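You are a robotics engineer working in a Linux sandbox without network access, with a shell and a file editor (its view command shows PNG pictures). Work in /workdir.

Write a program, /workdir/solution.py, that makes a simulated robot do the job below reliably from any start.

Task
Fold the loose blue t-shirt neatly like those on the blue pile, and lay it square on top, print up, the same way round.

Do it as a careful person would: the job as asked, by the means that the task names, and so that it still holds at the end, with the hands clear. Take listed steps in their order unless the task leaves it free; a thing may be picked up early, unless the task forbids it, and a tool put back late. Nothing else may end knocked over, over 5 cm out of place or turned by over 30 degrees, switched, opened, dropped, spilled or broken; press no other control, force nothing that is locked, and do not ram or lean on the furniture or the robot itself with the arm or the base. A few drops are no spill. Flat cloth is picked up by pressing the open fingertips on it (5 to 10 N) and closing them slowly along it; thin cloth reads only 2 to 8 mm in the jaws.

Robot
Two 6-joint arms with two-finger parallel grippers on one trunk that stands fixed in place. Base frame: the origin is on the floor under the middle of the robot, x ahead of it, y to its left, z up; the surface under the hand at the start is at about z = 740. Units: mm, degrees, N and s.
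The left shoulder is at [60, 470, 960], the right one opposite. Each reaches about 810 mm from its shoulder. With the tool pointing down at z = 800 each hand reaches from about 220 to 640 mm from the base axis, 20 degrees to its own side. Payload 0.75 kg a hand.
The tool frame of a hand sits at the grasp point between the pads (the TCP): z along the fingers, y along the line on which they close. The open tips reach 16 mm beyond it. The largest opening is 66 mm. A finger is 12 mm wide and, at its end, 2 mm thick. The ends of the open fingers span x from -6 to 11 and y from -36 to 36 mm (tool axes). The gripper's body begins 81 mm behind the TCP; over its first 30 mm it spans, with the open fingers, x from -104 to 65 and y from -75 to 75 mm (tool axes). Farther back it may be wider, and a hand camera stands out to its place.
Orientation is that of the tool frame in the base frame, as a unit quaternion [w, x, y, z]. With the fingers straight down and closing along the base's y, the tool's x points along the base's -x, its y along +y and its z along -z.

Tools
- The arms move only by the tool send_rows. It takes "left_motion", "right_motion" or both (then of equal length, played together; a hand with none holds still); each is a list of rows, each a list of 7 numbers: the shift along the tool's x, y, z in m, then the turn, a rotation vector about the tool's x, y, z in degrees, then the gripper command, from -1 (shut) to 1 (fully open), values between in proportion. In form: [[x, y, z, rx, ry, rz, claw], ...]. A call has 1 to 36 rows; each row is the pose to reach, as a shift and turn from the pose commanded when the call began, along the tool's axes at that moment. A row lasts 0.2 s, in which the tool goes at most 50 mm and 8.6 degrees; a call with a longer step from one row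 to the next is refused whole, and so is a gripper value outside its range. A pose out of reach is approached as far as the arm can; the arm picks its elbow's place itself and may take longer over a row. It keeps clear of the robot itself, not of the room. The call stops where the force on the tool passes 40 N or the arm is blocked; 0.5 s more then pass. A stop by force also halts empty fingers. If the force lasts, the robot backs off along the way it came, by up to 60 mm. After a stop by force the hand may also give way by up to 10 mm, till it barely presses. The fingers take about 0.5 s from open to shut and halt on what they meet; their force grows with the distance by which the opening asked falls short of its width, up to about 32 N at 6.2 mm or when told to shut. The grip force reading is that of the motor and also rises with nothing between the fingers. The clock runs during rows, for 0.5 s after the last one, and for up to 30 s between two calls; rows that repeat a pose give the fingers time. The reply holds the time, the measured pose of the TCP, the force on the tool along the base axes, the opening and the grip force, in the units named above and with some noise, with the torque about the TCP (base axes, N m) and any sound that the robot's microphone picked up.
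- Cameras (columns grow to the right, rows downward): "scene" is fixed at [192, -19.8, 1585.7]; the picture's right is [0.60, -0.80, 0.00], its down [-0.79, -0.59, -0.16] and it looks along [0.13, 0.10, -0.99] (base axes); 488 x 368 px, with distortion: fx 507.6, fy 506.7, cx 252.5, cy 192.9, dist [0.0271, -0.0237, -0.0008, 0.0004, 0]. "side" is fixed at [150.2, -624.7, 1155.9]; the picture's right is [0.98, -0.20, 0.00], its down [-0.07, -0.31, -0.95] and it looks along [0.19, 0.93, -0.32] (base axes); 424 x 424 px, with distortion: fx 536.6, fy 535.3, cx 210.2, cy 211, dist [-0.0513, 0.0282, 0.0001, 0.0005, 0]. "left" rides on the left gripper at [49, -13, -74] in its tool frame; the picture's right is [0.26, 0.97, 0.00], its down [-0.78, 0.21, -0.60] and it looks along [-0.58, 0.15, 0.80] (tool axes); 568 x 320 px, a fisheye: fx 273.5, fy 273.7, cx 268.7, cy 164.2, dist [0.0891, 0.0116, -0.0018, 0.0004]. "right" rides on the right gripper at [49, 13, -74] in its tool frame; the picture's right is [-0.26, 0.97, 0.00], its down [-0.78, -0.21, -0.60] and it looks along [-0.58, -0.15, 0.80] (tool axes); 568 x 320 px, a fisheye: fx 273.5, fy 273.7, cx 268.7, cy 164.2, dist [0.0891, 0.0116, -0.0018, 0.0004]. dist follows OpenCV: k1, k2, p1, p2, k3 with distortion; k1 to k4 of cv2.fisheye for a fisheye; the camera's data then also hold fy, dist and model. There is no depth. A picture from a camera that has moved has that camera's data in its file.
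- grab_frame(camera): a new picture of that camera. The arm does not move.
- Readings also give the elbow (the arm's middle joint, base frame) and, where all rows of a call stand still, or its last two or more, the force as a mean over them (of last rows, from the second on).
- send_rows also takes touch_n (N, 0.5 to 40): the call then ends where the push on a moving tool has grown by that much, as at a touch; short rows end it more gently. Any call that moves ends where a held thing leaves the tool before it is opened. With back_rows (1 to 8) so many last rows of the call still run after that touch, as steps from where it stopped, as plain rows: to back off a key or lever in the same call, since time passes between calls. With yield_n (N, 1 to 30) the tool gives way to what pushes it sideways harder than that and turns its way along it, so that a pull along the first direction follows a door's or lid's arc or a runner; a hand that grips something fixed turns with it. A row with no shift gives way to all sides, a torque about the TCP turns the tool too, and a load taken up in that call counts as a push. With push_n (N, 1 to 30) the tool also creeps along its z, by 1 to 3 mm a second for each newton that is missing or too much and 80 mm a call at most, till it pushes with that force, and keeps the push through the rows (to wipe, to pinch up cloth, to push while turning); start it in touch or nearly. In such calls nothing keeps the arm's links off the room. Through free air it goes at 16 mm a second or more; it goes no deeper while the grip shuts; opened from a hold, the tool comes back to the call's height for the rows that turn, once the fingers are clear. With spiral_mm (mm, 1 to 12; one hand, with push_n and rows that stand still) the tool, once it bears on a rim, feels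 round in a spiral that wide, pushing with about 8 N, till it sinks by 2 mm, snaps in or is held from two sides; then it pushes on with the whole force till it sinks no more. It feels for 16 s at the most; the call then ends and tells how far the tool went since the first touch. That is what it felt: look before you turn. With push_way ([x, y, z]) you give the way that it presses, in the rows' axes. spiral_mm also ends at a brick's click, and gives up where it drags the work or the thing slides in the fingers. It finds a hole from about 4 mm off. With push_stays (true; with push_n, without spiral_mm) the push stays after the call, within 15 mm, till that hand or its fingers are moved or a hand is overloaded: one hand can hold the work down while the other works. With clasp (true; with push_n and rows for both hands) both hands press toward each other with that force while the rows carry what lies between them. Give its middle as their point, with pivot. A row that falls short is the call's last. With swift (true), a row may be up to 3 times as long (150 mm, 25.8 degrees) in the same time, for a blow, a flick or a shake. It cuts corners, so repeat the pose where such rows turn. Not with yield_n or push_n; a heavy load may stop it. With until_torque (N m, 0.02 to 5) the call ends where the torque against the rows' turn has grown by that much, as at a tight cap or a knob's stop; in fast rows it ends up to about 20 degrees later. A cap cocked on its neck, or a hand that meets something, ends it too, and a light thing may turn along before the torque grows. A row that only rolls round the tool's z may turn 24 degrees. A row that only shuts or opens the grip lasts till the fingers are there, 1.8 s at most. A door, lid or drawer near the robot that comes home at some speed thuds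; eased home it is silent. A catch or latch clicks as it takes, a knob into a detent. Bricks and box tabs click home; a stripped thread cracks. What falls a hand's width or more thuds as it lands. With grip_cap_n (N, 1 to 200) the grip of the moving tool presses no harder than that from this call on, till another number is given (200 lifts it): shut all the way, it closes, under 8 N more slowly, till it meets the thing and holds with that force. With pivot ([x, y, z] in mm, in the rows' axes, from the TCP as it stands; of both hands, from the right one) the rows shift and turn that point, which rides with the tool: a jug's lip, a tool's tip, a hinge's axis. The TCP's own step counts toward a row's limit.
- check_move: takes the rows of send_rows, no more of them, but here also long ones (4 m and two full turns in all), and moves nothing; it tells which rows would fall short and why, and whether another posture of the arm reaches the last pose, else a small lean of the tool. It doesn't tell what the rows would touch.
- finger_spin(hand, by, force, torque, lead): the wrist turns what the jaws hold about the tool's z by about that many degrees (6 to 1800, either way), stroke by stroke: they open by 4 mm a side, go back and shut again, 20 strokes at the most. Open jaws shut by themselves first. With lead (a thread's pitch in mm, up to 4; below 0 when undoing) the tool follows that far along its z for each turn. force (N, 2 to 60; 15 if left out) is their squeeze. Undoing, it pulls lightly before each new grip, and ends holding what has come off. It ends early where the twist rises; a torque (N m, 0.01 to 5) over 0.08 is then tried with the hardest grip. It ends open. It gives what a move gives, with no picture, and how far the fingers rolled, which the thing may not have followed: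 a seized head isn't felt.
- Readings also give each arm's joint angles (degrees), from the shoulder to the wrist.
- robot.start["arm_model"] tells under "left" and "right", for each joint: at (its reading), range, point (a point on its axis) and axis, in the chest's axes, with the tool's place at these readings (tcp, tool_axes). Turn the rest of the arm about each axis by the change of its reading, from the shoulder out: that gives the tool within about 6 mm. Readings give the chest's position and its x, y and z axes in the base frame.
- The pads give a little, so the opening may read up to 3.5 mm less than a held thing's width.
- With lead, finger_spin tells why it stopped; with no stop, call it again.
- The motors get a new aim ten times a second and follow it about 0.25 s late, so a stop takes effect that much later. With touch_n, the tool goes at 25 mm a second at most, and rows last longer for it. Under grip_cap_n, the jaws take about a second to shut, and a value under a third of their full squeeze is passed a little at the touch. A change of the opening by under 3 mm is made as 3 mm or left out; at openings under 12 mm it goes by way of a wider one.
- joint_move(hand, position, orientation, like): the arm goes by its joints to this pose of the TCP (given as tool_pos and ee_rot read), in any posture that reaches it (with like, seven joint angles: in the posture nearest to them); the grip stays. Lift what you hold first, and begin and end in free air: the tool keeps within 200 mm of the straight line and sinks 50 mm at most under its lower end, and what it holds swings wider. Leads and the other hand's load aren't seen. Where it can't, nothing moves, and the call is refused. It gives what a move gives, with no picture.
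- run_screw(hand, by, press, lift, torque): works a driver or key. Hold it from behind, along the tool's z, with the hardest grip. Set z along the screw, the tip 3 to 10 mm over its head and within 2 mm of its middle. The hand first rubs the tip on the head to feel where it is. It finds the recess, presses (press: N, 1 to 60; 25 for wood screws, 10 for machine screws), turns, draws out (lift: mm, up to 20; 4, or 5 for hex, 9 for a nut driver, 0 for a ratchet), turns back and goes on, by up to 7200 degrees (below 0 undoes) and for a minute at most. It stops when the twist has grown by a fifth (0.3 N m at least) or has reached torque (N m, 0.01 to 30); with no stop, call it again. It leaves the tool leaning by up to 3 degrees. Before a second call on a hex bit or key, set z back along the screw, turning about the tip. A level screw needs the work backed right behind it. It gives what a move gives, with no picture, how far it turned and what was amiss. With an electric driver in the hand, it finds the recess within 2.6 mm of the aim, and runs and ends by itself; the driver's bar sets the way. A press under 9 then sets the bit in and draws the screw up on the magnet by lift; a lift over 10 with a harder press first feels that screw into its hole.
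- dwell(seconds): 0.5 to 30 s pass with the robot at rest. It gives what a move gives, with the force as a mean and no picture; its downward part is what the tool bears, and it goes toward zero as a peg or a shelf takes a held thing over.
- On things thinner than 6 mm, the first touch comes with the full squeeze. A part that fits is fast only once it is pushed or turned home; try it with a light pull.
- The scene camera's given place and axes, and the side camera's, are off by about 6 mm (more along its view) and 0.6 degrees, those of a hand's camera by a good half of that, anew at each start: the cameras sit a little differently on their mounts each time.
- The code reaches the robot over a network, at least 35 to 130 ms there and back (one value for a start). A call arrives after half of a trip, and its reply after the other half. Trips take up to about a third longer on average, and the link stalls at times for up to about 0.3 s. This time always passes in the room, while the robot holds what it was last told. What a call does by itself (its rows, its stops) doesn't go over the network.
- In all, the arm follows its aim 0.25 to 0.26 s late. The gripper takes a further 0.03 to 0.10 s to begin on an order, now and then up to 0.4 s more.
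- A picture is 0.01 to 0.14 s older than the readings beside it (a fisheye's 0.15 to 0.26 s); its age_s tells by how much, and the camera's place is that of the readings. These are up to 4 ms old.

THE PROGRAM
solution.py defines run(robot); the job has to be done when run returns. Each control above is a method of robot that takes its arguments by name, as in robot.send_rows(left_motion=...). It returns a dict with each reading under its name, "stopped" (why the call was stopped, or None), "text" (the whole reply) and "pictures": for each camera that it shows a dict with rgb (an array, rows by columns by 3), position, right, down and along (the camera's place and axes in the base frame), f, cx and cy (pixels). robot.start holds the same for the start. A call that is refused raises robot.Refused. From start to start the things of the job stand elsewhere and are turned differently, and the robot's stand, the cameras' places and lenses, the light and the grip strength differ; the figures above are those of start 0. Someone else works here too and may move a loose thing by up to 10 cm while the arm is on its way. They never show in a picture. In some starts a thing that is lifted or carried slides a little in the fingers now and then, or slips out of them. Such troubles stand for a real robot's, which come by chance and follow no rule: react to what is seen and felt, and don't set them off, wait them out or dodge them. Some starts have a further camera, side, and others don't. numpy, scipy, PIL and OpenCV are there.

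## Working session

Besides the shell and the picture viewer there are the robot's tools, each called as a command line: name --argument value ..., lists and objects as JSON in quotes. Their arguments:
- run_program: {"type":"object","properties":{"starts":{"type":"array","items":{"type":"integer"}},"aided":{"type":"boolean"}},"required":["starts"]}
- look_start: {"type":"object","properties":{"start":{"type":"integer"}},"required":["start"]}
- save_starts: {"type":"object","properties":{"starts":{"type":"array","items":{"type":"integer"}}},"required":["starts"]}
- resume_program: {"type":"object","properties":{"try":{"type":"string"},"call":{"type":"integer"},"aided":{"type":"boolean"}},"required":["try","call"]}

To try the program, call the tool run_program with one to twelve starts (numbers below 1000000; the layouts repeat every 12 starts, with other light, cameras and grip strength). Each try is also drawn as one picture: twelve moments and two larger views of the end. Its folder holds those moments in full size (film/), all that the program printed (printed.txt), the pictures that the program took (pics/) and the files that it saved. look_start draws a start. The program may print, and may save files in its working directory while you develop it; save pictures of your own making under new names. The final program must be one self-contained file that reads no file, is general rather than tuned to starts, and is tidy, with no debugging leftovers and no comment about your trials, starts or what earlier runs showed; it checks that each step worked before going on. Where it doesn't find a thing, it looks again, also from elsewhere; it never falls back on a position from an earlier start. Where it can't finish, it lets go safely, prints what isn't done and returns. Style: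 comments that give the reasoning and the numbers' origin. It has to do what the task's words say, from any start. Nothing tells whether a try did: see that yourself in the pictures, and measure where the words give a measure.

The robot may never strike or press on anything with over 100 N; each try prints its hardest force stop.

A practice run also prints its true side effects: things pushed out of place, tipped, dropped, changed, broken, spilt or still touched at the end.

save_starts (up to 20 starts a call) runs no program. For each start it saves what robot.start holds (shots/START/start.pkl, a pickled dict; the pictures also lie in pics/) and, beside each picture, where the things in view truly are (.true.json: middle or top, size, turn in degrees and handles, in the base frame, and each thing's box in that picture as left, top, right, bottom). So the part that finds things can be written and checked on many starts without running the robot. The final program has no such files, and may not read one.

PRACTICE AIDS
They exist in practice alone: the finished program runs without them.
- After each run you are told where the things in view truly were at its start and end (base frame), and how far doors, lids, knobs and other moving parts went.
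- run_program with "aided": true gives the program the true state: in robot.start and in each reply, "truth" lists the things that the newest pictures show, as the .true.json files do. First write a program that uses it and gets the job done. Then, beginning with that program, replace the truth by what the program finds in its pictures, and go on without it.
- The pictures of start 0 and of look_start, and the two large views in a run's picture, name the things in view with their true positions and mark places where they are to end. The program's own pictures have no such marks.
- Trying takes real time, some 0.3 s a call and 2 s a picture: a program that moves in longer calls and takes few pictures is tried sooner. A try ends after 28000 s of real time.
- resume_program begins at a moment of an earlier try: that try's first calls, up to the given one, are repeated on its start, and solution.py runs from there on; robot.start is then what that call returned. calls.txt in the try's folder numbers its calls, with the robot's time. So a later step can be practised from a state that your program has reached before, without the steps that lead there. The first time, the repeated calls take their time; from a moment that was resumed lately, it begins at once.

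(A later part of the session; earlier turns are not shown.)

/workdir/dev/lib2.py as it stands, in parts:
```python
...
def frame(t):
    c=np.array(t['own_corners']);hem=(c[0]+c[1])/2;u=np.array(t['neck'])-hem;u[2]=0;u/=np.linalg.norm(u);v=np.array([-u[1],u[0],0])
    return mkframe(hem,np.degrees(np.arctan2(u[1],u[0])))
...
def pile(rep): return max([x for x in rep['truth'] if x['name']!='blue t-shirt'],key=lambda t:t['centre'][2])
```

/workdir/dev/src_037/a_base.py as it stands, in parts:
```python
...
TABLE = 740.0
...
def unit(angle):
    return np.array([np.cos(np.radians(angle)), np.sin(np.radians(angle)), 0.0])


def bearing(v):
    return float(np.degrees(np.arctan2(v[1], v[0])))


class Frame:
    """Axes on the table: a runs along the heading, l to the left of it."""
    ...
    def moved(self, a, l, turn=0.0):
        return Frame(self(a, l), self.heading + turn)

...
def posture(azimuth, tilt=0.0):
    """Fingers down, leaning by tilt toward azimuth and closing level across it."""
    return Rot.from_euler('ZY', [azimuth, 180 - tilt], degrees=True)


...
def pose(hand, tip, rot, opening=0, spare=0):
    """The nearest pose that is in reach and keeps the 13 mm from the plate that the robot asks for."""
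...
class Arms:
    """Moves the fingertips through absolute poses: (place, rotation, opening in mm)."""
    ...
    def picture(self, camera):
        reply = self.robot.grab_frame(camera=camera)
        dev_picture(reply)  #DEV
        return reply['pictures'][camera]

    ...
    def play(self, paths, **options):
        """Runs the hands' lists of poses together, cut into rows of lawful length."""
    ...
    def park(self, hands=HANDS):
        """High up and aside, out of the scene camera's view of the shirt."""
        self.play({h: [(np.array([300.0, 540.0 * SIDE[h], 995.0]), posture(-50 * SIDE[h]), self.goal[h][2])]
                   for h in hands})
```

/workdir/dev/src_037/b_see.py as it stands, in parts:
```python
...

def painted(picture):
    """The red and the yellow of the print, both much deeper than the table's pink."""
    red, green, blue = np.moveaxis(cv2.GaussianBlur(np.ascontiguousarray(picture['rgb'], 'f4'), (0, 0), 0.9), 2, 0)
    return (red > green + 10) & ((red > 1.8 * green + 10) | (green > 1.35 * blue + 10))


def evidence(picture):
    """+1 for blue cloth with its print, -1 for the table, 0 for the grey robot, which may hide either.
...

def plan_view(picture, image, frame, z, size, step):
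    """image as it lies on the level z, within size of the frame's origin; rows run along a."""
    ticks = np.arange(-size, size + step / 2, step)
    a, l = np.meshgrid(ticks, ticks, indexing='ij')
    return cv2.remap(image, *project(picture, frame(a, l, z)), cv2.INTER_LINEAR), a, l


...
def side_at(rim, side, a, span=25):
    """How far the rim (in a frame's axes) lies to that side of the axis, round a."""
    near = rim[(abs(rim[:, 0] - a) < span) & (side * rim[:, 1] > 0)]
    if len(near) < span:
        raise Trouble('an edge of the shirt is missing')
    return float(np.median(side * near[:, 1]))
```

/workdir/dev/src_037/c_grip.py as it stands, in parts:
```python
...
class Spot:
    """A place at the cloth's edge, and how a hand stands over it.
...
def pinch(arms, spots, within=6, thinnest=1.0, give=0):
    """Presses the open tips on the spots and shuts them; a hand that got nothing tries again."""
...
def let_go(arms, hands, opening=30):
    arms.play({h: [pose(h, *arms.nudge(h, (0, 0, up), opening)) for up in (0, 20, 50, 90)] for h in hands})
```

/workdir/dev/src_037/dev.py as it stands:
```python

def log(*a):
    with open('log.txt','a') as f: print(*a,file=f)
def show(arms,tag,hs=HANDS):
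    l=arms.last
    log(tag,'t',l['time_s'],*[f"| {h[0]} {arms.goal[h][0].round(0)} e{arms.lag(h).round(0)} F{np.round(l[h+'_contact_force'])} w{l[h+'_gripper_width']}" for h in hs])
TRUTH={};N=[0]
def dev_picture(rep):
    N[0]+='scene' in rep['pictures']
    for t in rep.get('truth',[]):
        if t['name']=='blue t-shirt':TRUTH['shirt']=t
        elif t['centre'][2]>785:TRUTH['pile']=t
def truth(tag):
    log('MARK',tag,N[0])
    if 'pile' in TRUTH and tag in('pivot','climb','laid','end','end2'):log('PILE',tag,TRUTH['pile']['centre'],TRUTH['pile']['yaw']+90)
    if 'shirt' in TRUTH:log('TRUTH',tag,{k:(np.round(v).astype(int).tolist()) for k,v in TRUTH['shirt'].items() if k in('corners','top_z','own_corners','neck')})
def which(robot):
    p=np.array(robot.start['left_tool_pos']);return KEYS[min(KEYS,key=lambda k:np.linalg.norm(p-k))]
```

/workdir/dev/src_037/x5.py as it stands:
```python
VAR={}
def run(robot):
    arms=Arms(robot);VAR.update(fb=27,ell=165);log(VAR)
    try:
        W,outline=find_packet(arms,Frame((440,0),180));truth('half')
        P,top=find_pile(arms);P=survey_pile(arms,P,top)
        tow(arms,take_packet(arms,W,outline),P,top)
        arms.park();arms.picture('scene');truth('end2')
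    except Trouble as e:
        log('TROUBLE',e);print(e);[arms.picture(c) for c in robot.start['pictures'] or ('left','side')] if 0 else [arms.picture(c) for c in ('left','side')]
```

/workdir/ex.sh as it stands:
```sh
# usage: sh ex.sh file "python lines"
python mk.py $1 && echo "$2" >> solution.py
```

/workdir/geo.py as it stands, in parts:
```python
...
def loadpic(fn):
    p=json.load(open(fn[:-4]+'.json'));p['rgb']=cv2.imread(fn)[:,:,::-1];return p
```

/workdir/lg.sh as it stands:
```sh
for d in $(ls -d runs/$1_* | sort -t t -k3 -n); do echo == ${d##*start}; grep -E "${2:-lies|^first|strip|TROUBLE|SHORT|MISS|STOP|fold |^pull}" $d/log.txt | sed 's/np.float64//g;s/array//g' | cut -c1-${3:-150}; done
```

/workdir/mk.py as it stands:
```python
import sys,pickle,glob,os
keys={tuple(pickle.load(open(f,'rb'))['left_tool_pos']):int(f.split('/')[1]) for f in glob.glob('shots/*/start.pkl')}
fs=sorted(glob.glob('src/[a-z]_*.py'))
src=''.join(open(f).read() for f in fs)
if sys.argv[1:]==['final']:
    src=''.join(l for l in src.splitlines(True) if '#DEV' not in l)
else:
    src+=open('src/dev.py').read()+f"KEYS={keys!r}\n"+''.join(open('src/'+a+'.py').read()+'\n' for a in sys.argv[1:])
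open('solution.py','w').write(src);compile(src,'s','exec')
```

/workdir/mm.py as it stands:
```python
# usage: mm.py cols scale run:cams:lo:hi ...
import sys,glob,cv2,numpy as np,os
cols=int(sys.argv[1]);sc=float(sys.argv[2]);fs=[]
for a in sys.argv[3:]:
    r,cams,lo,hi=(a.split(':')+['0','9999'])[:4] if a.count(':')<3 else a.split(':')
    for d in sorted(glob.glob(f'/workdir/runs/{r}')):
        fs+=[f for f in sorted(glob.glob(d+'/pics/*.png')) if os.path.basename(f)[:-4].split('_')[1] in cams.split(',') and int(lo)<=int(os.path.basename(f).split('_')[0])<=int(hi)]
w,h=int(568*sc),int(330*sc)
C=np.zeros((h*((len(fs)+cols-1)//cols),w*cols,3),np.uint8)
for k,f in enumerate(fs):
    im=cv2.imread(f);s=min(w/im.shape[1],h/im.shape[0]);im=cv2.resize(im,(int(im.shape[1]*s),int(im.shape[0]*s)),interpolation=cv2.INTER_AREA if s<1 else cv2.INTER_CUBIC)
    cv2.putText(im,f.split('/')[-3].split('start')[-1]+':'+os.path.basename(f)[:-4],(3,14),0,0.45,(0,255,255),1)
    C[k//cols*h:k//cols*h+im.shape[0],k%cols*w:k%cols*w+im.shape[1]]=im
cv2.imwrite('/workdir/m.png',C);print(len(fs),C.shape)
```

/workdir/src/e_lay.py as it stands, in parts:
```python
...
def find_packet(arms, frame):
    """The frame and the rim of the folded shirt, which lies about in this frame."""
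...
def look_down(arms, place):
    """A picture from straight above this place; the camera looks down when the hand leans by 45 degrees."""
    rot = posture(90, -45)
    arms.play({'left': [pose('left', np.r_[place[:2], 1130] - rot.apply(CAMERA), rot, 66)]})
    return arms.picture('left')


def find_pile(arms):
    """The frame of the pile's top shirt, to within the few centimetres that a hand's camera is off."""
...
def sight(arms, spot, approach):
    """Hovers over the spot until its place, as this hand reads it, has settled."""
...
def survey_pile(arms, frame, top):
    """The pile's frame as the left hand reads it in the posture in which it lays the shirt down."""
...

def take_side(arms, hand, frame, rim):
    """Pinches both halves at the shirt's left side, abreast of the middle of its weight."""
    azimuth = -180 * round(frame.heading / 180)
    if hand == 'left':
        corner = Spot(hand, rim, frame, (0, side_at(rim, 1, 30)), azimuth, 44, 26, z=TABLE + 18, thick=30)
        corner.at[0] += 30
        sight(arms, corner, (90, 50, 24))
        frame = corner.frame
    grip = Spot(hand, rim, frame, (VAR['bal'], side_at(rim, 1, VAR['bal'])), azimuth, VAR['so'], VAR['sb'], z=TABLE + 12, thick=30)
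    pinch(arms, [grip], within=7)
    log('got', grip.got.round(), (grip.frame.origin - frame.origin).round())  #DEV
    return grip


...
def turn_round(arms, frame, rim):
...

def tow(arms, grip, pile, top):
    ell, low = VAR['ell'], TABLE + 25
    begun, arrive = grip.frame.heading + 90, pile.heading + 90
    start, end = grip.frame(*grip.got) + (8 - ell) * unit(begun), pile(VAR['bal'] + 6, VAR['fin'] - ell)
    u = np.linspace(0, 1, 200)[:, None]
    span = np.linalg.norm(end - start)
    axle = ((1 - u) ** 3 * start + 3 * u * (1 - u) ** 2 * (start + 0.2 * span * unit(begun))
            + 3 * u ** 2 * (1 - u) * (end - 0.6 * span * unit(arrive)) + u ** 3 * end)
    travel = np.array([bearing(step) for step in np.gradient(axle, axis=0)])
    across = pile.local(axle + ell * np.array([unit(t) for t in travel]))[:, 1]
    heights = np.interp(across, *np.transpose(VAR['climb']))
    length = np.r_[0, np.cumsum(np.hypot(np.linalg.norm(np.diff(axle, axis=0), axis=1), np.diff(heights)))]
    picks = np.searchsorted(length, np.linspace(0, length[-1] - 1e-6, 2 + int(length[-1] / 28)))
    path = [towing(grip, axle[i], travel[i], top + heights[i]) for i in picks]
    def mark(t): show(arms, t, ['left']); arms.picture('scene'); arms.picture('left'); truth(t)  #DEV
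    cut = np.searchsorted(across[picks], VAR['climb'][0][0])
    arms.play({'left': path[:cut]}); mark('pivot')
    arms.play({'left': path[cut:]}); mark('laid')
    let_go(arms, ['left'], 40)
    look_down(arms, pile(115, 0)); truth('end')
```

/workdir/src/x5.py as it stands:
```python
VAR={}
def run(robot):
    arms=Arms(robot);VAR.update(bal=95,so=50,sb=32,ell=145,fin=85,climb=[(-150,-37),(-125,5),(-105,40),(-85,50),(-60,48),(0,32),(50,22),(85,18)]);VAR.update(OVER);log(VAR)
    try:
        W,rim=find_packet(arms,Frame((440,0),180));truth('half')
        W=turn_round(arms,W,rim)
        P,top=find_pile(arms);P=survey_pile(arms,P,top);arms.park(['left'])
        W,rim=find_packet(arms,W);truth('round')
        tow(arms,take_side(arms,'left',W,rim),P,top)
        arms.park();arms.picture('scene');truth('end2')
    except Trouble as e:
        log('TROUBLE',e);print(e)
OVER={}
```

```bash
cd /workdir && d=$(ls -d runs/038*); cat $d/log.txt | sed 's/np.float64//g;s/array//g' | cut -c1-230 | grep -v MARK; python mm.py 4 0.8 "038_start0:left,right,scene,side:96:999"
```

```text
{'bal': 95, 'so': 50, 'sb': 32, 'ell': 145, 'fin': 85, 'climb': [(-150, -37), (-125, 5), (-105, 40), (-85, 50), (-60, 48), (0, 32), (50, 22), (85, 18)]}
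packet [431. -21.] 182.5 0.93 [225. 222.]
TRUTH half {'corners': [[215, -117, 742], [423, -111, 750], [421, 78, 745], [201, 61, 758]], 'top_z': 784, 'own_corners': [[214, -53, 747], [206, 48, 747], [368, 18, 745], [369, -73, 749]], 'neck': [238, -15, 746]}
  look right [-1. 12.] 2 0.97 lag [ 9. -6.  3.] tilt 0.0 az -180.0 rise 0
down t 98.7 | r [ 330. -105.  737.] e[12. -6. 12.] F[-4. -6. 20.] w49.5
  miss right [-2.  1.]
shut t 100.9 | r [ 330. -105.  737.] e[12.  2. 12.] F[-2. -1. 15.] w3.5
got [93. 97.] [-1. 12.  0.]
turned t 107.7 | r [338. 120. 765.] e[ 19. -14. -13.] F[3. 2. 1.] w3.2
TRUTH turned {'corners': [[375, -132, 747], [495, 8, 752], [320, 142, 758], [213, 15, 746]], 'top_z': 791, 'own_corners': [[452, -39, 758], [380, -120, 747], [292, 18, 745], [344, 78, 746]], 'neck': [413, -20, 754]}
pile? (380, 460) [362. 436.] 12.0 0.9
pile [366. 434.] 8.0 0.88
  look left [ 13. -28.] -4 1.0 lag [3. 5. 4.] tilt 0.0 az 90.0 rise 0
  look left [ 1. -3.] -4 0.99 lag [ 0.  4. -0.] tilt 0.0 az 90.0 rise 0
  look left [ 9. 17.] -8 0.91 lag [8. 4. 2.] tilt 0.0 az 90.0 rise 0
  look left [-3. -1.] -2 0.94 lag [-0.  2. -1.] tilt 0.0 az 90.0 rise 0
survey [[456.0, 509.0], [259.0, 496.0]] 198.0 3.6
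packet [265.  54.] -33.0 0.9 [239. 230.]
TRUTH round {'corners': [[378, -139, 745], [492, 7, 751], [315, 136, 755], [208, 1, 745]], 'top_z': 781, 'own_corners': [[451, -44, 757], [383, -126, 746], [288, 8, 745], [338, 69, 749]], 'neck': [409, -29, 752]}
  look left [-12.  -2.] 0 0.94 lag [9. 7. 2.] tilt 0.0 az 0.0 rise 0
  look left [1. 2.] 0 0.95 lag [10.  7.  1.] tilt 0.0 az 0.0 rise 0
down t 135.9 | l [381.  87. 734.] e[12.  5. 10.] F[-1.  2. 18.] w50.0
  miss left [-0.  1.]
shut t 137.8 | l [381.  87. 734.] e[ 7. -2.  9.] F[-7.  5. 14.] w4.2
got [ 96. 107.] [1. 2. 0.]
pivot t 139.7 | l [388. 246. 765.] e[ 3.  9. -7.] F[ 8. -6. -6.] w4.0
PILE pivot [363.0, 419.0, 792.0] 2.0
TRUTH pivot {'corners': [[375, -79, 746], [514, 60, 752], [438, 281, 771], [272, 55, 778]], 'top_z': 811, 'own_corners': [[487, 35, 756], [380, -66, 746], [306, 77, 745], [395, 181, 746]], 'neck': [467, 170, 742]}
laid t 142.6 | l [360. 493. 820.] e[ 4.  3. -0.] F[ 8. -0. -2.] w4.0
PILE laid [363.0, 425.0, 792.0] 1.0
TRUTH laid {'corners': [[349, 145, 752], [512, 263, 751], [406, 522, 832], [340, 491, 822]], 'top_z': 847, 'own_corners': [[465, 230, 750], [360, 160, 746], [313, 296, 753], [418, 419, 803]], 'neck': [455, 417, 804]}
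PILE end [363.0, 425.0, 792.0] 1.0
TRUTH end {'corners': [[348, 145, 752], [512, 264, 751], [408, 529, 807], [266, 281, 784]], 'top_z': 845, 'own_corners': [[465, 230, 750], [360, 160, 747], [313, 295, 748], [419, 417, 803]], 'neck': [457, 413, 804]}
PILE end2 [363.0, 425.0, 792.0] 1.0
TRUTH end2 {'corners': [[348, 145, 752], [512, 264, 751], [408, 529, 807], [266, 281, 784]], 'top_z': 845, 'own_corners': [[465, 230, 750], [360, 160, 747], [313, 295, 748], [419, 417, 803]], 'neck': [457, 413, 804]}
19 (1320, 1816, 3)
```

View /workdir/m.png

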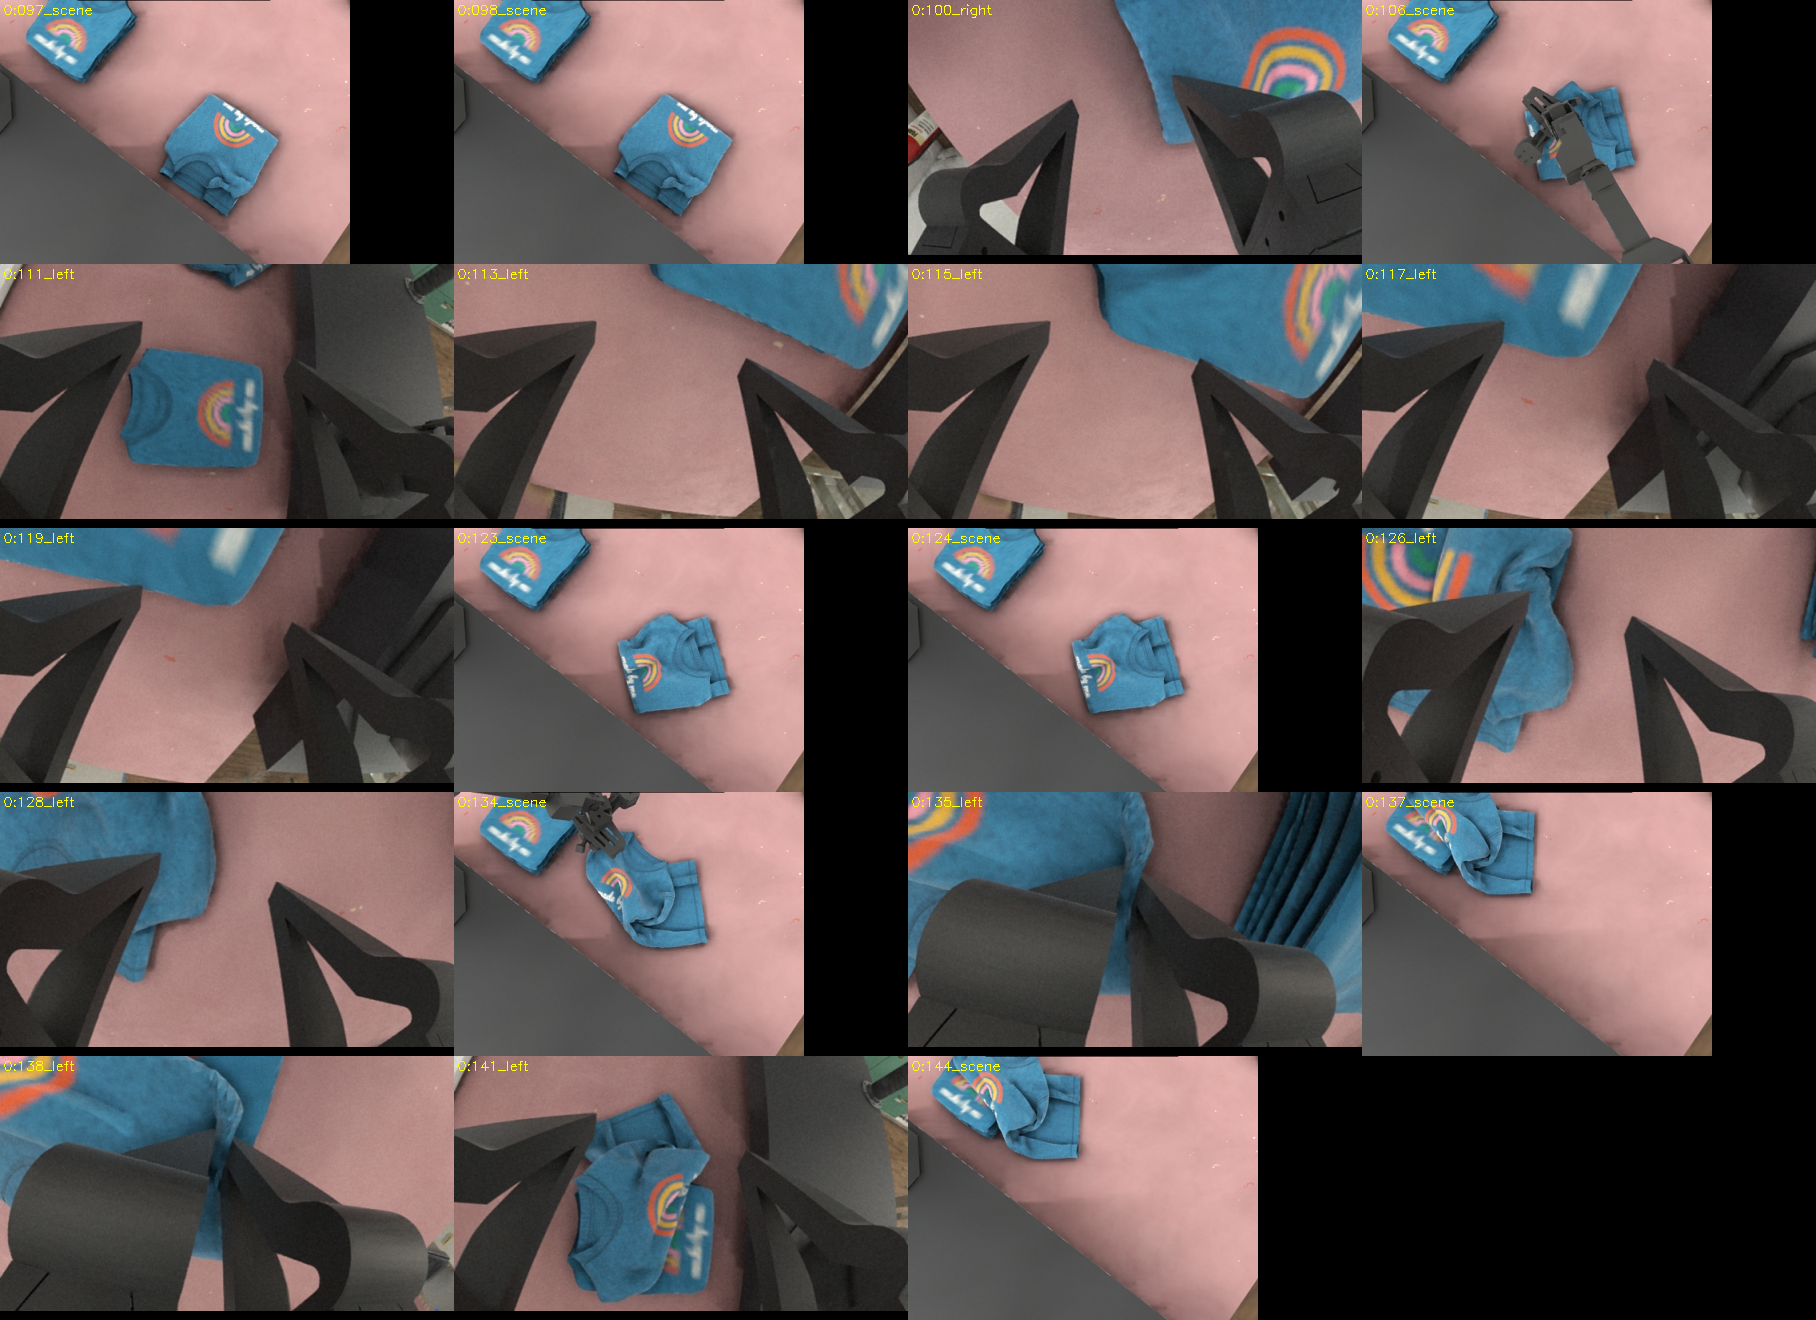

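```bash
cd /workdir && python - <<'E'
s=open('src/e_lay.py').read()
a=s.index('def take_side');b=s.index('def tow(')
s=s[:a]+'''def turn_round(arms, frame, rim, pile):
    """Tows the shirt by the middle of its fold to the pile's right, and swings it round there."""
    # The wrist has to go the long way round from where it looked at the pile.
    arms.play({'left': [pose('left', frame(0, -200, TABLE + 200), posture(0), 44)]})
    grip = Spot('left', rim, frame, (0, 0), -270, 44, VAR['fb'], z=TABLE + 12, thick=30)
    pinch(arms, [grip], within=7)
    ell, low = 165, TABLE + 25
    start, goal = grip.frame(ell + grip.got[0], grip.got[1]), pile(ell, -315)
    goal[0] = max(goal[0], 410)
    way, heading = bearing(goal - start), max(pile.heading, -8)
    axles = ([(start, t) for t in np.linspace(frame.heading - 180, way, 8)]
             + [(start + (goal - start) * u, way) for u in np.linspace(0, 1, 10)[1:]]
             + [(goal, t) for t in np.linspace(way, heading + 188, 22)[1:]])
    arms.play({'left': [pose('left', axle + ell * unit(t) + [0, 0, low], posture(t - 90), spare=35) for axle, t in axles]})
    show(arms, 'turned', ['left'])  #DEV
    let_go(arms, ['left'], 40)
    arms.park(['left'])
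    return Frame(goal, heading).moved(-ell, 0)


def take_side(arms, frame, rim):
    """Pinches both halves at the shirt's left side, abreast of the middle of its weight."""
    corner = Spot('left', rim, frame, (0, side_at(rim, 1, 30)), 0, 44, 26, z=TABLE + 18, thick=30)
    corner.at[0] += 30
    sight(arms, corner, (90, 50, 24))
    grip = Spot('left', rim, corner.frame, (VAR['bal'], side_at(rim, 1, VAR['bal'])), 0, VAR['so'], VAR['sb'], z=TABLE + 12, thick=30)
    pinch(arms, [grip], within=7, give=VAR['sg'])
    arms.picture('left')  #DEV
    log('got', grip.got.round(), (grip.frame.origin - frame.origin).round())  #DEV
    return grip


def towing(grip, axle, travel, z, lean):
    rot = Rot.from_rotvec(unit(travel + 90) * np.radians(lean)) * posture(travel - 90 + grip.azimuth)
    return pose(grip.hand, axle + VAR['ell'] * unit(travel) + [0, 0, z], rot, spare=35)


'''+s[b:]
s=s.replace("path = [towing(grip, axle[i], travel[i], top + heights[i]) for i in picks]","path = [towing(grip, axle[i], travel[i], top + heights[i], np.interp(across[i], (-100, 60), (0, VAR['lean']))) for i in picks]")
s=s.replace("grip.frame(*grip.got) + (8 - ell)","grip.frame(*grip.got) + (8 - VAR['sg'] - ell)")
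open('src/e_lay.py','w').write(s)
open('src/x5.py','w').write('''VAR={}
def run(robot):
    arms=Arms(robot);VAR.update(fb=27,bal=95,so=66,sb=58,sg=10,lean=45,ell=130,fin=70,climb=[(-150,-37),(-125,5),(-105,40),(-85,50),(-60,48),(0,32),(50,22),(85,18)]);VAR.update(OVER);log(VAR)
    try:
        if 'P' not in VAR:
            W,rim=find_packet(arms,Frame((440,0),180));truth('half')
            P,top=find_pile(arms);P=survey_pile(arms,P,top);log('P',P.origin,P.heading)
            W=turn_round(arms,W,rim,P);log('W',W.origin,W.heading)
        else:P,W,top=Frame(*VAR['P']),Frame(*VAR['W']),802
        W,rim=find_packet(arms,W);truth('round')
        tow(arms,take_side(arms,W,rim),P,top)
        arms.park();arms.picture('scene');truth('end2')
    except Trouble as e:
        log('TROUBLE',e);print(e)
OVER={}
''')
E
python mk.py x5
```

```text
(no output)
```

resume_program --try "030_start0" --call 80 --aided true

```text
start 0: the program ran to its end; ended at 112 s after 16 calls; force stops 0; side effects: none; picture: runs/039_start0/film.png
truly, at the start (base frame, mm): blue t-shirt middle [457.0, -1.0, 742.0], its own corners (two of the hem, then the upper outer ends) [[304.0, -242.0, 742.0], [180.0, 67.0, 742.0], [469.0, 276.0, 743.0], [657.0, -192.0, 743.0]], the middle of its top edge [645.0, 75.0, 742.0], 100% lying open; folded blue t-shirt middle [363.0, 419.0, 792.0], turned -88.0 degrees; folded blue t-shirt middle [376.0, 420.0, 771.0], turned -87.0 degrees; folded blue t-shirt middle [369.0, 423.0, 750.0], turned -90.0 degrees
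truly, at the end (base frame, mm): blue t-shirt middle [331.0, -19.0, 756.0], its own corners (two of the hem, then the upper outer ends) [[214.0, -53.0, 747.0], [206.0, 48.0, 747.0], [368.0, 18.0, 745.0], [369.0, -73.0, 749.0]], the middle of its top edge [238.0, -15.0, 746.0], 30% lying open; folded blue t-shirt middle [376.0, 420.0, 771.0], turned -87.0 degrees; folded blue t-shirt middle [363.0, 419.0, 792.0], turned -88.0 degrees; folded blue t-shirt middle [369.0, 423.0, 750.0], turned -90.0 degrees
the cloth is not where it was seen
```

```bash
cd /workdir && d=$(ls -d runs/039*); cat $d/log.txt | sed 's/np.float64//g;s/array//g' | cut -c1-230 | grep -v MARK | tail -n +10; python mm.py 4 0.8 "039_start0:left,right,scene,side:110:999"
```

```text
survey [[456.0, 509.0], [260.0, 497.0]] 197.0 3.3
P [265.20089863 402.73431056   0.        ] 3.3331416285610103
  look left [-7. -0.] 6 0.65 lag [10.  9. -3.] tilt 10.0 az -270.0 rise 0
TROUBLE the cloth is not where it was seen
1 (264, 1816, 3)
```

View /workdir/m.png

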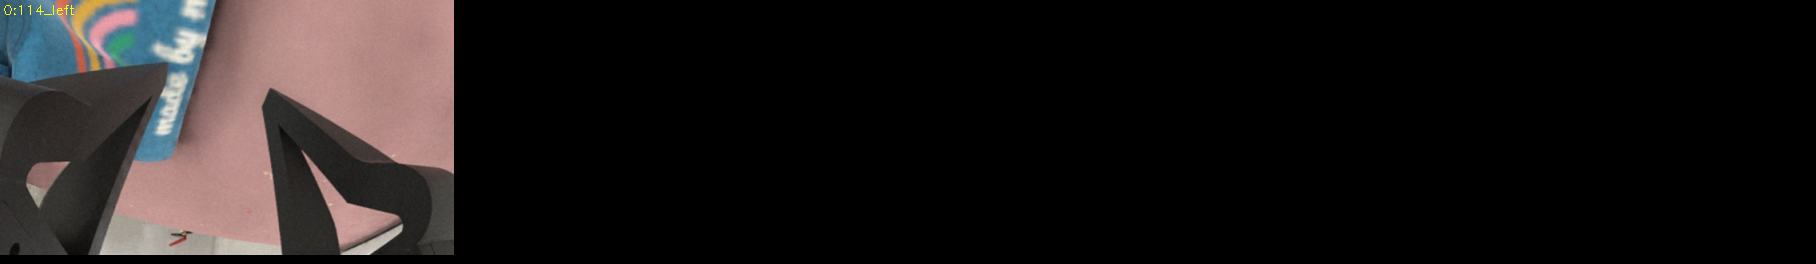

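```bash
cd /workdir && python - <<'E'
import glob,cv2,numpy as np
from geo import *
exec(open('src/a_base.py').read());exec(open('src/b_see.py').read())
ims=[]
for f in ('runs/039_start0/pics/114_left.png','runs/038_start0/pics/100_right.png'):
    p=loadpic(f);e=evidence(p);ims.append(np.hstack([p['rgb'][:,:,::-1],np.dstack([((e+1)*127).astype('u1')]*3)]))
cv2.imwrite('m.png',np.vstack(ims))
E
```

```text
(no output)
```

View /workdir/m.png

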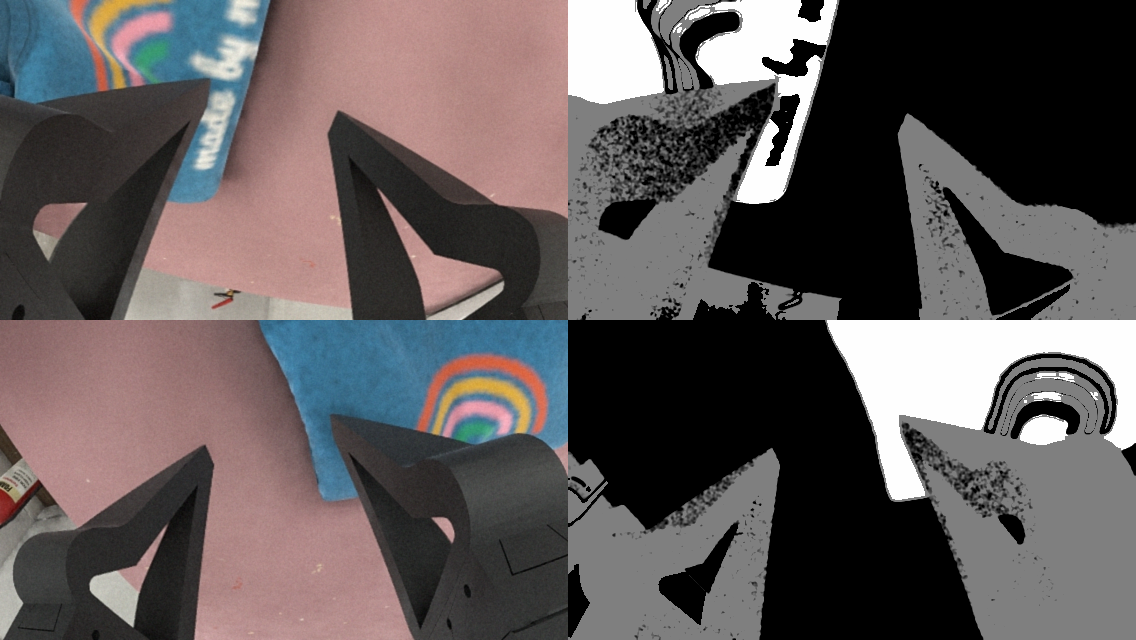

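```bash
cd /workdir && python - <<'E'
s=open('src/b_see.py').read()
a=s.index('def painted');b=s.index('def plan_view')
s=s[:a]+'''def colours(picture):
    return np.moveaxis(cv2.GaussianBlur(np.ascontiguousarray(picture['rgb'], 'f4'), (0, 0), 0.9), 2, 0)


def painted(picture):
    """The red and the yellow of the print, both much deeper than the table's pink."""
    red, green, blue = colours(picture)
    return (red > green + 10) & ((red > 1.8 * green + 10) | (green > 1.35 * blue + 10))


def evidence(picture):
    """+1 for blue cloth with its print, -1 for the table, 0 for the grey robot, which may hide either.

    Red against green tells the three apart in any light, in shadow too.
    """
    red, green, _ = colours(picture)
    warmth = (red - green) / (red + green + 10)
    blue = ndimage.binary_opening(warmth < -0.11, np.ones((3, 3)))
    # The white lettering counts too, also where it runs over an edge. Its strokes are this wide.
    stroke = 12 if picture.get('model') == 'fisheye' else 4
    letters = (warmth < 0.02) & (green > 130) & (red > 120) & ndimage.binary_dilation(blue, iterations=stroke)
    # The fingers mirror the table, but with less than half of its pink.
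    pink = np.percentile(warmth, 85).clip(0.06, 0.16)
    table = np.maximum(np.clip(4 * warmth / pink - 1.8, 0, 1), green > 170)
    table[ndimage.binary_dilation(painted(picture), iterations=stroke // 3)] = 0
    return np.where(ndimage.binary_fill_holes(blue | letters), 1, -table).astype('f4')


'''+s[b:]
open('src/b_see.py','w').write(s)
import glob,cv2,numpy as np
from geo import *
exec(open('src/a_base.py').read());exec(open('src/b_see.py').read())
ims=[]
fs=['runs/039_start0/pics/114_left.png','runs/038_start0/pics/135_left.png']+[sorted(glob.glob(f'runs/030_start{k}/pics/*{c}.png'))[i] for k,c,i in((6,'left',3),(6,'right',4),(5,'scene',9),(9,'left',6),(1,'right',2),(4,'scene',3))]
for f in fs:
    p=loadpic(f);e=evidence(p);ims.append(cv2.resize(np.hstack([p['rgb'][:,:,::-1],np.dstack([((e+1)*127).astype('u1')]*3)]),(800,230)))
cv2.imwrite('m.png',np.hstack([np.vstack(ims[:4]),np.vstack(ims[4:])]))
E
python mk.py x5
```

```text
(no output)
```

View /workdir/m.png

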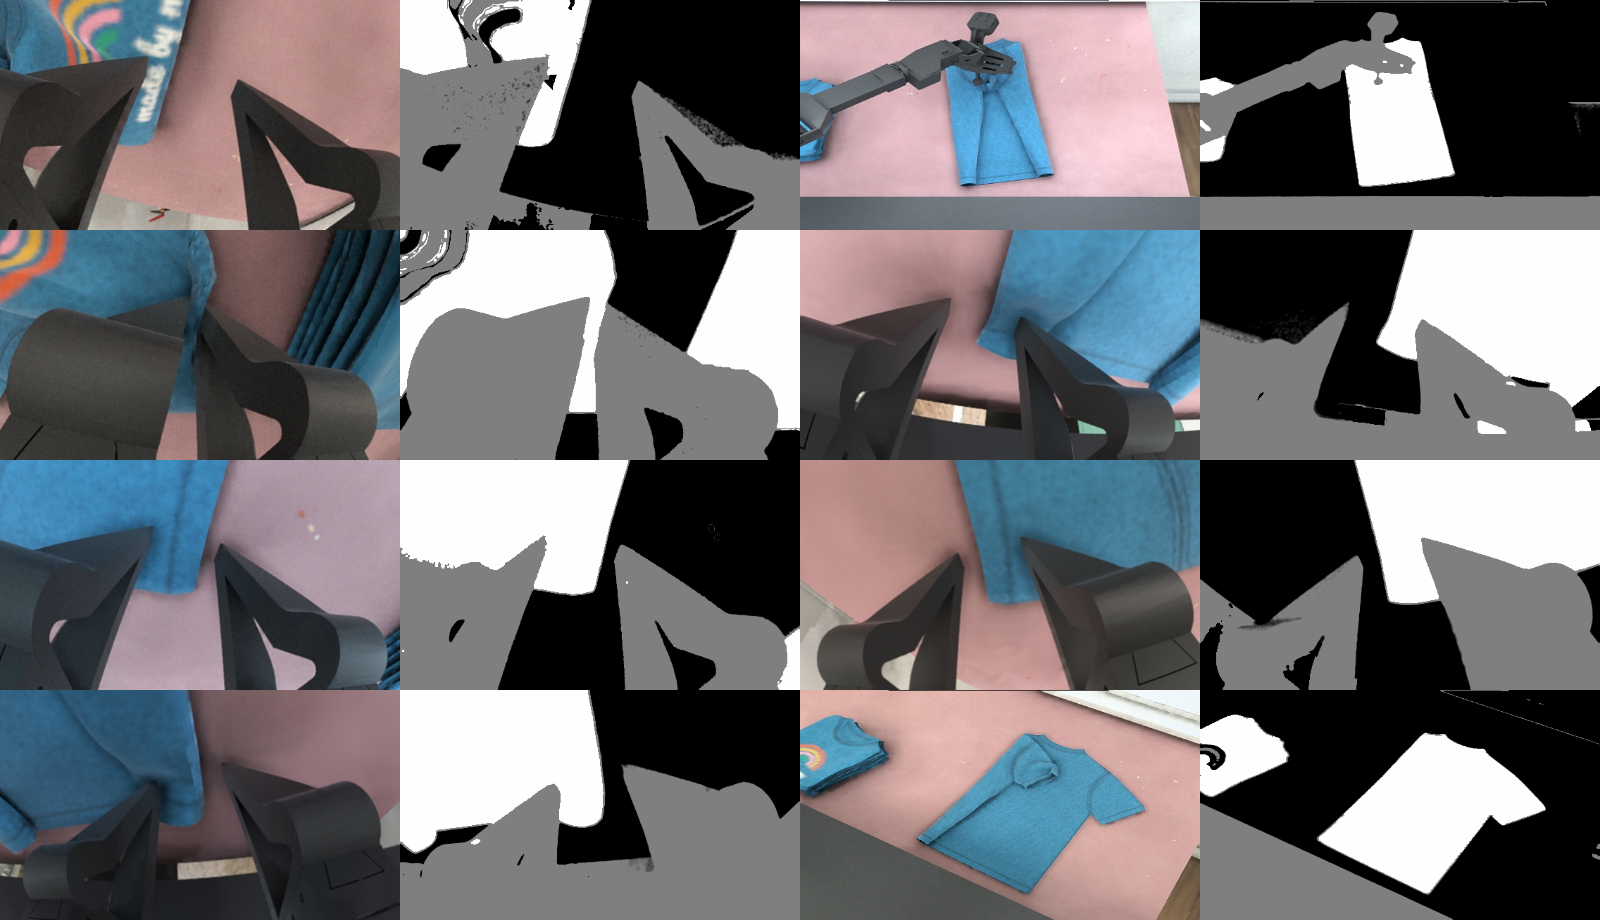

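resume_program --try "030_start0" --call 80 --aided true

```text
start 0: the program ran to its end; ended at 154 s after 45 calls; force stops 0; side effects: none; picture: runs/040_start0/film.png
truly, at the start (base frame, mm): blue t-shirt middle [457.0, -1.0, 742.0], its own corners (two of the hem, then the upper outer ends) [[304.0, -242.0, 742.0], [180.0, 67.0, 742.0], [469.0, 276.0, 743.0], [657.0, -192.0, 743.0]], the middle of its top edge [645.0, 75.0, 742.0], 100% lying open; folded blue t-shirt middle [363.0, 419.0, 792.0], turned -88.0 degrees; folded blue t-shirt middle [376.0, 420.0, 771.0], turned -87.0 degrees; folded blue t-shirt middle [369.0, 423.0, 750.0], turned -90.0 degrees
truly, at the end (base frame, mm): blue t-shirt middle [370.0, 399.0, 809.0], its own corners (two of the hem, then the upper outer ends) [[480.0, 450.0, 814.0], [495.0, 331.0, 776.0], [336.0, 350.0, 810.0], [335.0, 457.0, 811.0]], the middle of its top edge [464.0, 417.0, 808.0], 31% lying open; folded blue t-shirt middle [362.0, 439.0, 792.0], turned -87.0 degrees; folded blue t-shirt middle [376.0, 420.0, 771.0], turned -87.0 degrees; folded blue t-shirt middle [369.0, 423.0, 750.0], turned -90.0 degrees
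```

```bash
cd /workdir && d=$(ls -d runs/040*); cat $d/log.txt | sed 's/np.float64//g;s/array//g' | cut -c1-230 | grep -v MARK | tail -n +10; python mm.py 4 0.8 "040_start0:left,right,scene,side:116:999"
```

```text
survey [[456.0, 507.0], [259.0, 496.0]] 197.0 3.3
P [264.8631184  401.57134806   0.        ] 3.3331416285610262
  look left [-5. -0.] 2 0.89 lag [10.  9. -2.] tilt 10.0 az -270.0 rise 0
down t 114.0 | l [410. -28. 734.] e[11.  5.  8.] F[-10.  14.  15.] w44.5
  miss left [-0.  2.]
shut t 116.2 | l [410. -28. 734.] e[ 9. -1.  9.] F[  7. -10.  13.] w3.8
turned t 125.4 | l [286.  64. 765.] e[ 8. 10. -5.] F[-5.  9.  3.] w3.5
W [283.17768734  87.10421693   0.        ] 3.3331416285610262
packet [290.  89.] 4.833141628561027 0.94 [224. 219.]
TRUTH round {'corners': [[279, 14, 746], [501, 27, 752], [482, 210, 742], [270, 182, 746]], 'top_z': 784, 'own_corners': [[485, 147, 747], [494, 45, 746], [335, 70, 745], [330, 151, 749]], 'neck': [462, 104, 746]}
  look left [-4. -5.] -2 0.99 lag [9. 4. 1.] tilt 0.0 az 0.0 rise 0
  look left [-0.  4.] 0 1.0 lag [6. 4. 1.] tilt 0.0 az 0.0 rise 0
down t 138.3 | l [367. 170. 734.] e[10.  4. 10.] F[-5.  5. 20.] w65.0
  miss left [-2. -1.]
shut t 140.6 | l [368. 160. 734.] e[10. -1. 10.] F[-4.  1. 16.] w7.2
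got [97. 78.] [-4. -1.  0.]
pivot t 142.1 | l [374. 255. 765.] e[ 4.  7. -8.] F[ 9. -6. -6.] w6.5
PILE pivot [363.0, 419.0, 792.0] 2.0
TRUTH pivot {'corners': [[277, 107, 750], [499, 120, 755], [478, 302, 756], [281, 290, 758]], 'top_z': 802, 'own_corners': [[481, 238, 748], [493, 137, 746], [334, 161, 745], [330, 257, 754]], 'neck': [458, 206, 753]}
laid t 144.8 | l [362. 477. 822.] e[2. 3. 0.] F[-6. -4.  3.] w6.2
PILE laid [362.0, 439.0, 792.0] 3.0
TRUTH laid {'corners': [[288, 300, 806], [495, 309, 774], [473, 502, 812], [280, 480, 814]], 'top_z': 864, 'own_corners': [[478, 447, 816], [494, 333, 776], [337, 351, 811], [334, 459, 819]], 'neck': [463, 422, 809]}
PILE end [362.0, 439.0, 792.0] 3.0
TRUTH end {'corners': [[287, 299, 799], [494, 307, 772], [471, 506, 807], [274, 479, 812]], 'top_z': 848, 'own_corners': [[480, 450, 814], [495, 331, 776], [336, 350, 810], [335, 457, 811]], 'neck': [464, 417, 808]}
PILE end2 [362.0, 439.0, 792.0] 3.0
TRUTH end2 {'corners': [[287, 299, 799], [494, 307, 772], [471, 506, 807], [274, 479, 812]], 'top_z': 848, 'own_corners': [[480, 450, 814], [495, 331, 776], [336, 350, 810], [335, 457, 811]], 'neck': [464, 417, 808]}
11 (792, 1816, 3)
```

View /workdir/m.png

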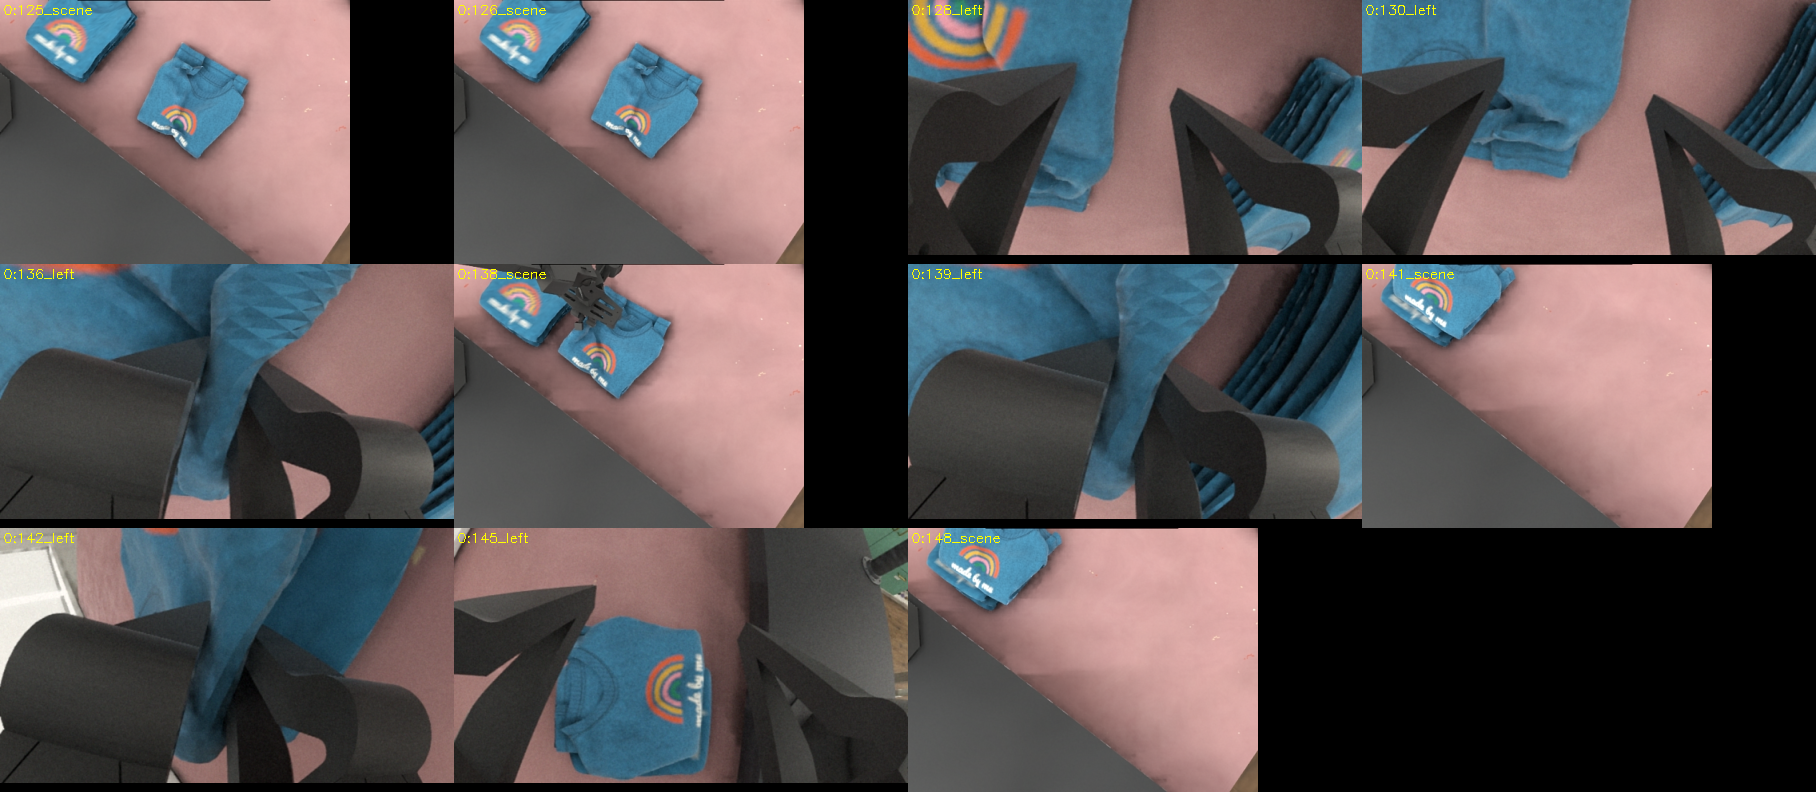

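```bash
cd /workdir && cp -r src dev/src_040; tail -14 runs/040_start0/calls.txt | head -6; cat > src/x6.py <<'E'
VAR={}
def run(robot):
    arms=Arms(robot);arms.goal['left']=(np.array([374,255,765.]),posture(3.3),0)
    pile=Frame((265,401.5),3.3);top=802
    path = [pose('left', pile(90, l, top + up), Rot.from_rotvec(unit(pile.heading+180)*np.radians(lean))*posture(pile.heading)) for l, up,lean in CLIMB]
    arms.play({'left': path})
    show(arms,'laid');arms.picture('left');let_go(arms, ['left'], 40)
    look_down(arms, pile(115, 0)); truth('end');arms.picture('side')
E
sh ex.sh x6 "CLIMB=[(-140,0,0),(-130,35,0),(-115,70,0),(-90,95,0),(-55,98,5),(-20,85,15),(15,62,25),(45,42,35),(72,26,45),(95,20,45)]"
```

```text
112 139.1 s send_rows
113 140.6 s send_rows
114 140.7 s grab_frame
115 142.1 s send_rows
116 142.2 s grab_frame
117 142.2 s grab_frame
```

resume_program --try "040_start0" --call 117 --aided true

```text
start 0: the program ran to its end; ended at 150 s after 6 calls; force stops 0; side effects: none; picture: runs/041_start0/film.png
truly, at the start (base frame, mm): blue t-shirt middle [457.0, -1.0, 742.0], its own corners (two of the hem, then the upper outer ends) [[304.0, -242.0, 742.0], [180.0, 67.0, 742.0], [469.0, 276.0, 743.0], [657.0, -192.0, 743.0]], the middle of its top edge [645.0, 75.0, 742.0], 100% lying open; folded blue t-shirt middle [363.0, 419.0, 792.0], turned -88.0 degrees; folded blue t-shirt middle [376.0, 420.0, 771.0], turned -87.0 degrees; folded blue t-shirt middle [369.0, 423.0, 750.0], turned -90.0 degrees
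truly, at the end (base frame, mm): blue t-shirt middle [356.0, 422.0, 815.0], its own corners (two of the hem, then the upper outer ends) [[464.0, 458.0, 818.0], [478.0, 338.0, 794.0], [322.0, 375.0, 807.0], [325.0, 480.0, 811.0]], the middle of its top edge [449.0, 434.0, 822.0], 30% lying open; folded blue t-shirt middle [363.0, 434.0, 792.0], turned -87.0 degrees; folded blue t-shirt middle [376.0, 420.0, 771.0], turned -87.0 degrees; folded blue t-shirt middle [369.0, 423.0, 750.0], turned -90.0 degrees
```

```bash
cd /workdir && sh ex.sh x6 "CLIMB=[(-145,0,0),(-145,40,0),(-140,80,0),(-120,115,0),(-90,135,0),(-55,138,5),(-20,125,15),(15,100,25),(45,70,35),(72,42,45),(95,20,45)]"
```

```text
(no output)
```

resume_program --try "040_start0" --call 117 --aided true

```text
start 0: the program ran to its end; ended at 151 s after 6 calls; force stops 0; side effects: none; picture: runs/042_start0/film.png
truly, at the start (base frame, mm): blue t-shirt middle [457.0, -1.0, 742.0], its own corners (two of the hem, then the upper outer ends) [[304.0, -242.0, 742.0], [180.0, 67.0, 742.0], [469.0, 276.0, 743.0], [657.0, -192.0, 743.0]], the middle of its top edge [645.0, 75.0, 742.0], 100% lying open; folded blue t-shirt middle [363.0, 419.0, 792.0], turned -88.0 degrees; folded blue t-shirt middle [376.0, 420.0, 771.0], turned -87.0 degrees; folded blue t-shirt middle [369.0, 423.0, 750.0], turned -90.0 degrees
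truly, at the end (base frame, mm): blue t-shirt middle [358.0, 414.0, 812.0], its own corners (two of the hem, then the upper outer ends) [[463.0, 462.0, 809.0], [474.0, 303.0, 757.0], [328.0, 334.0, 807.0], [329.0, 481.0, 812.0]], the middle of its top edge [447.0, 433.0, 825.0], 32% lying open; folded blue t-shirt middle [363.0, 429.0, 792.0], turned -87.0 degrees; folded blue t-shirt middle [376.0, 420.0, 771.0], turned -87.0 degrees; folded blue t-shirt middle [369.0, 423.0, 750.0], turned -90.0 degrees
```

```bash
cd /workdir; for r in 041 042; do cat runs/${r}_*/log.txt | cut -c1-250 | grep -v MARK; done; python mm.py 3 1 "041*:left,side:141:999" "042*:left,side:141:999"
```

```text
laid t 145.6 | l [349. 502. 822.] e[2. 0. 1.] F[-6. -6.  2.] w6.2 | r [ 299. -538.  991.] e[ 0. -0.  0.] F[ 0. -0. -1.] w34.0
PILE end [363.0, 434.0, 792.0] 3.0
TRUTH end {'corners': [[265, 327, 824], [477, 316, 794], [413, 548, 801], [266, 508, 808]], 'top_z': 846, 'own_corners': [[464, 458, 818], [478, 338, 794], [322, 375, 807], [325, 480, 811]], 'neck': [449, 434, 822]}
laid t 145.8 | l [349. 502. 822.] e[1. 2. 2.] F[-6. -6.  2.] w6.2 | r [ 299. -537.  991.] e[ 0. -0.  0.] F[ 0.  0. -0.] w34.0
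PILE end [363.0, 429.0, 792.0] 3.0
TRUTH end {'corners': [[268, 322, 816], [472, 300, 748], [417, 544, 805], [271, 509, 807]], 'top_z': 848, 'own_corners': [[463, 462, 809], [474, 303, 757], [328, 334, 807], [329, 481, 812]], 'neck': [447, 433, 825]}
7 (990, 1704, 3)
```

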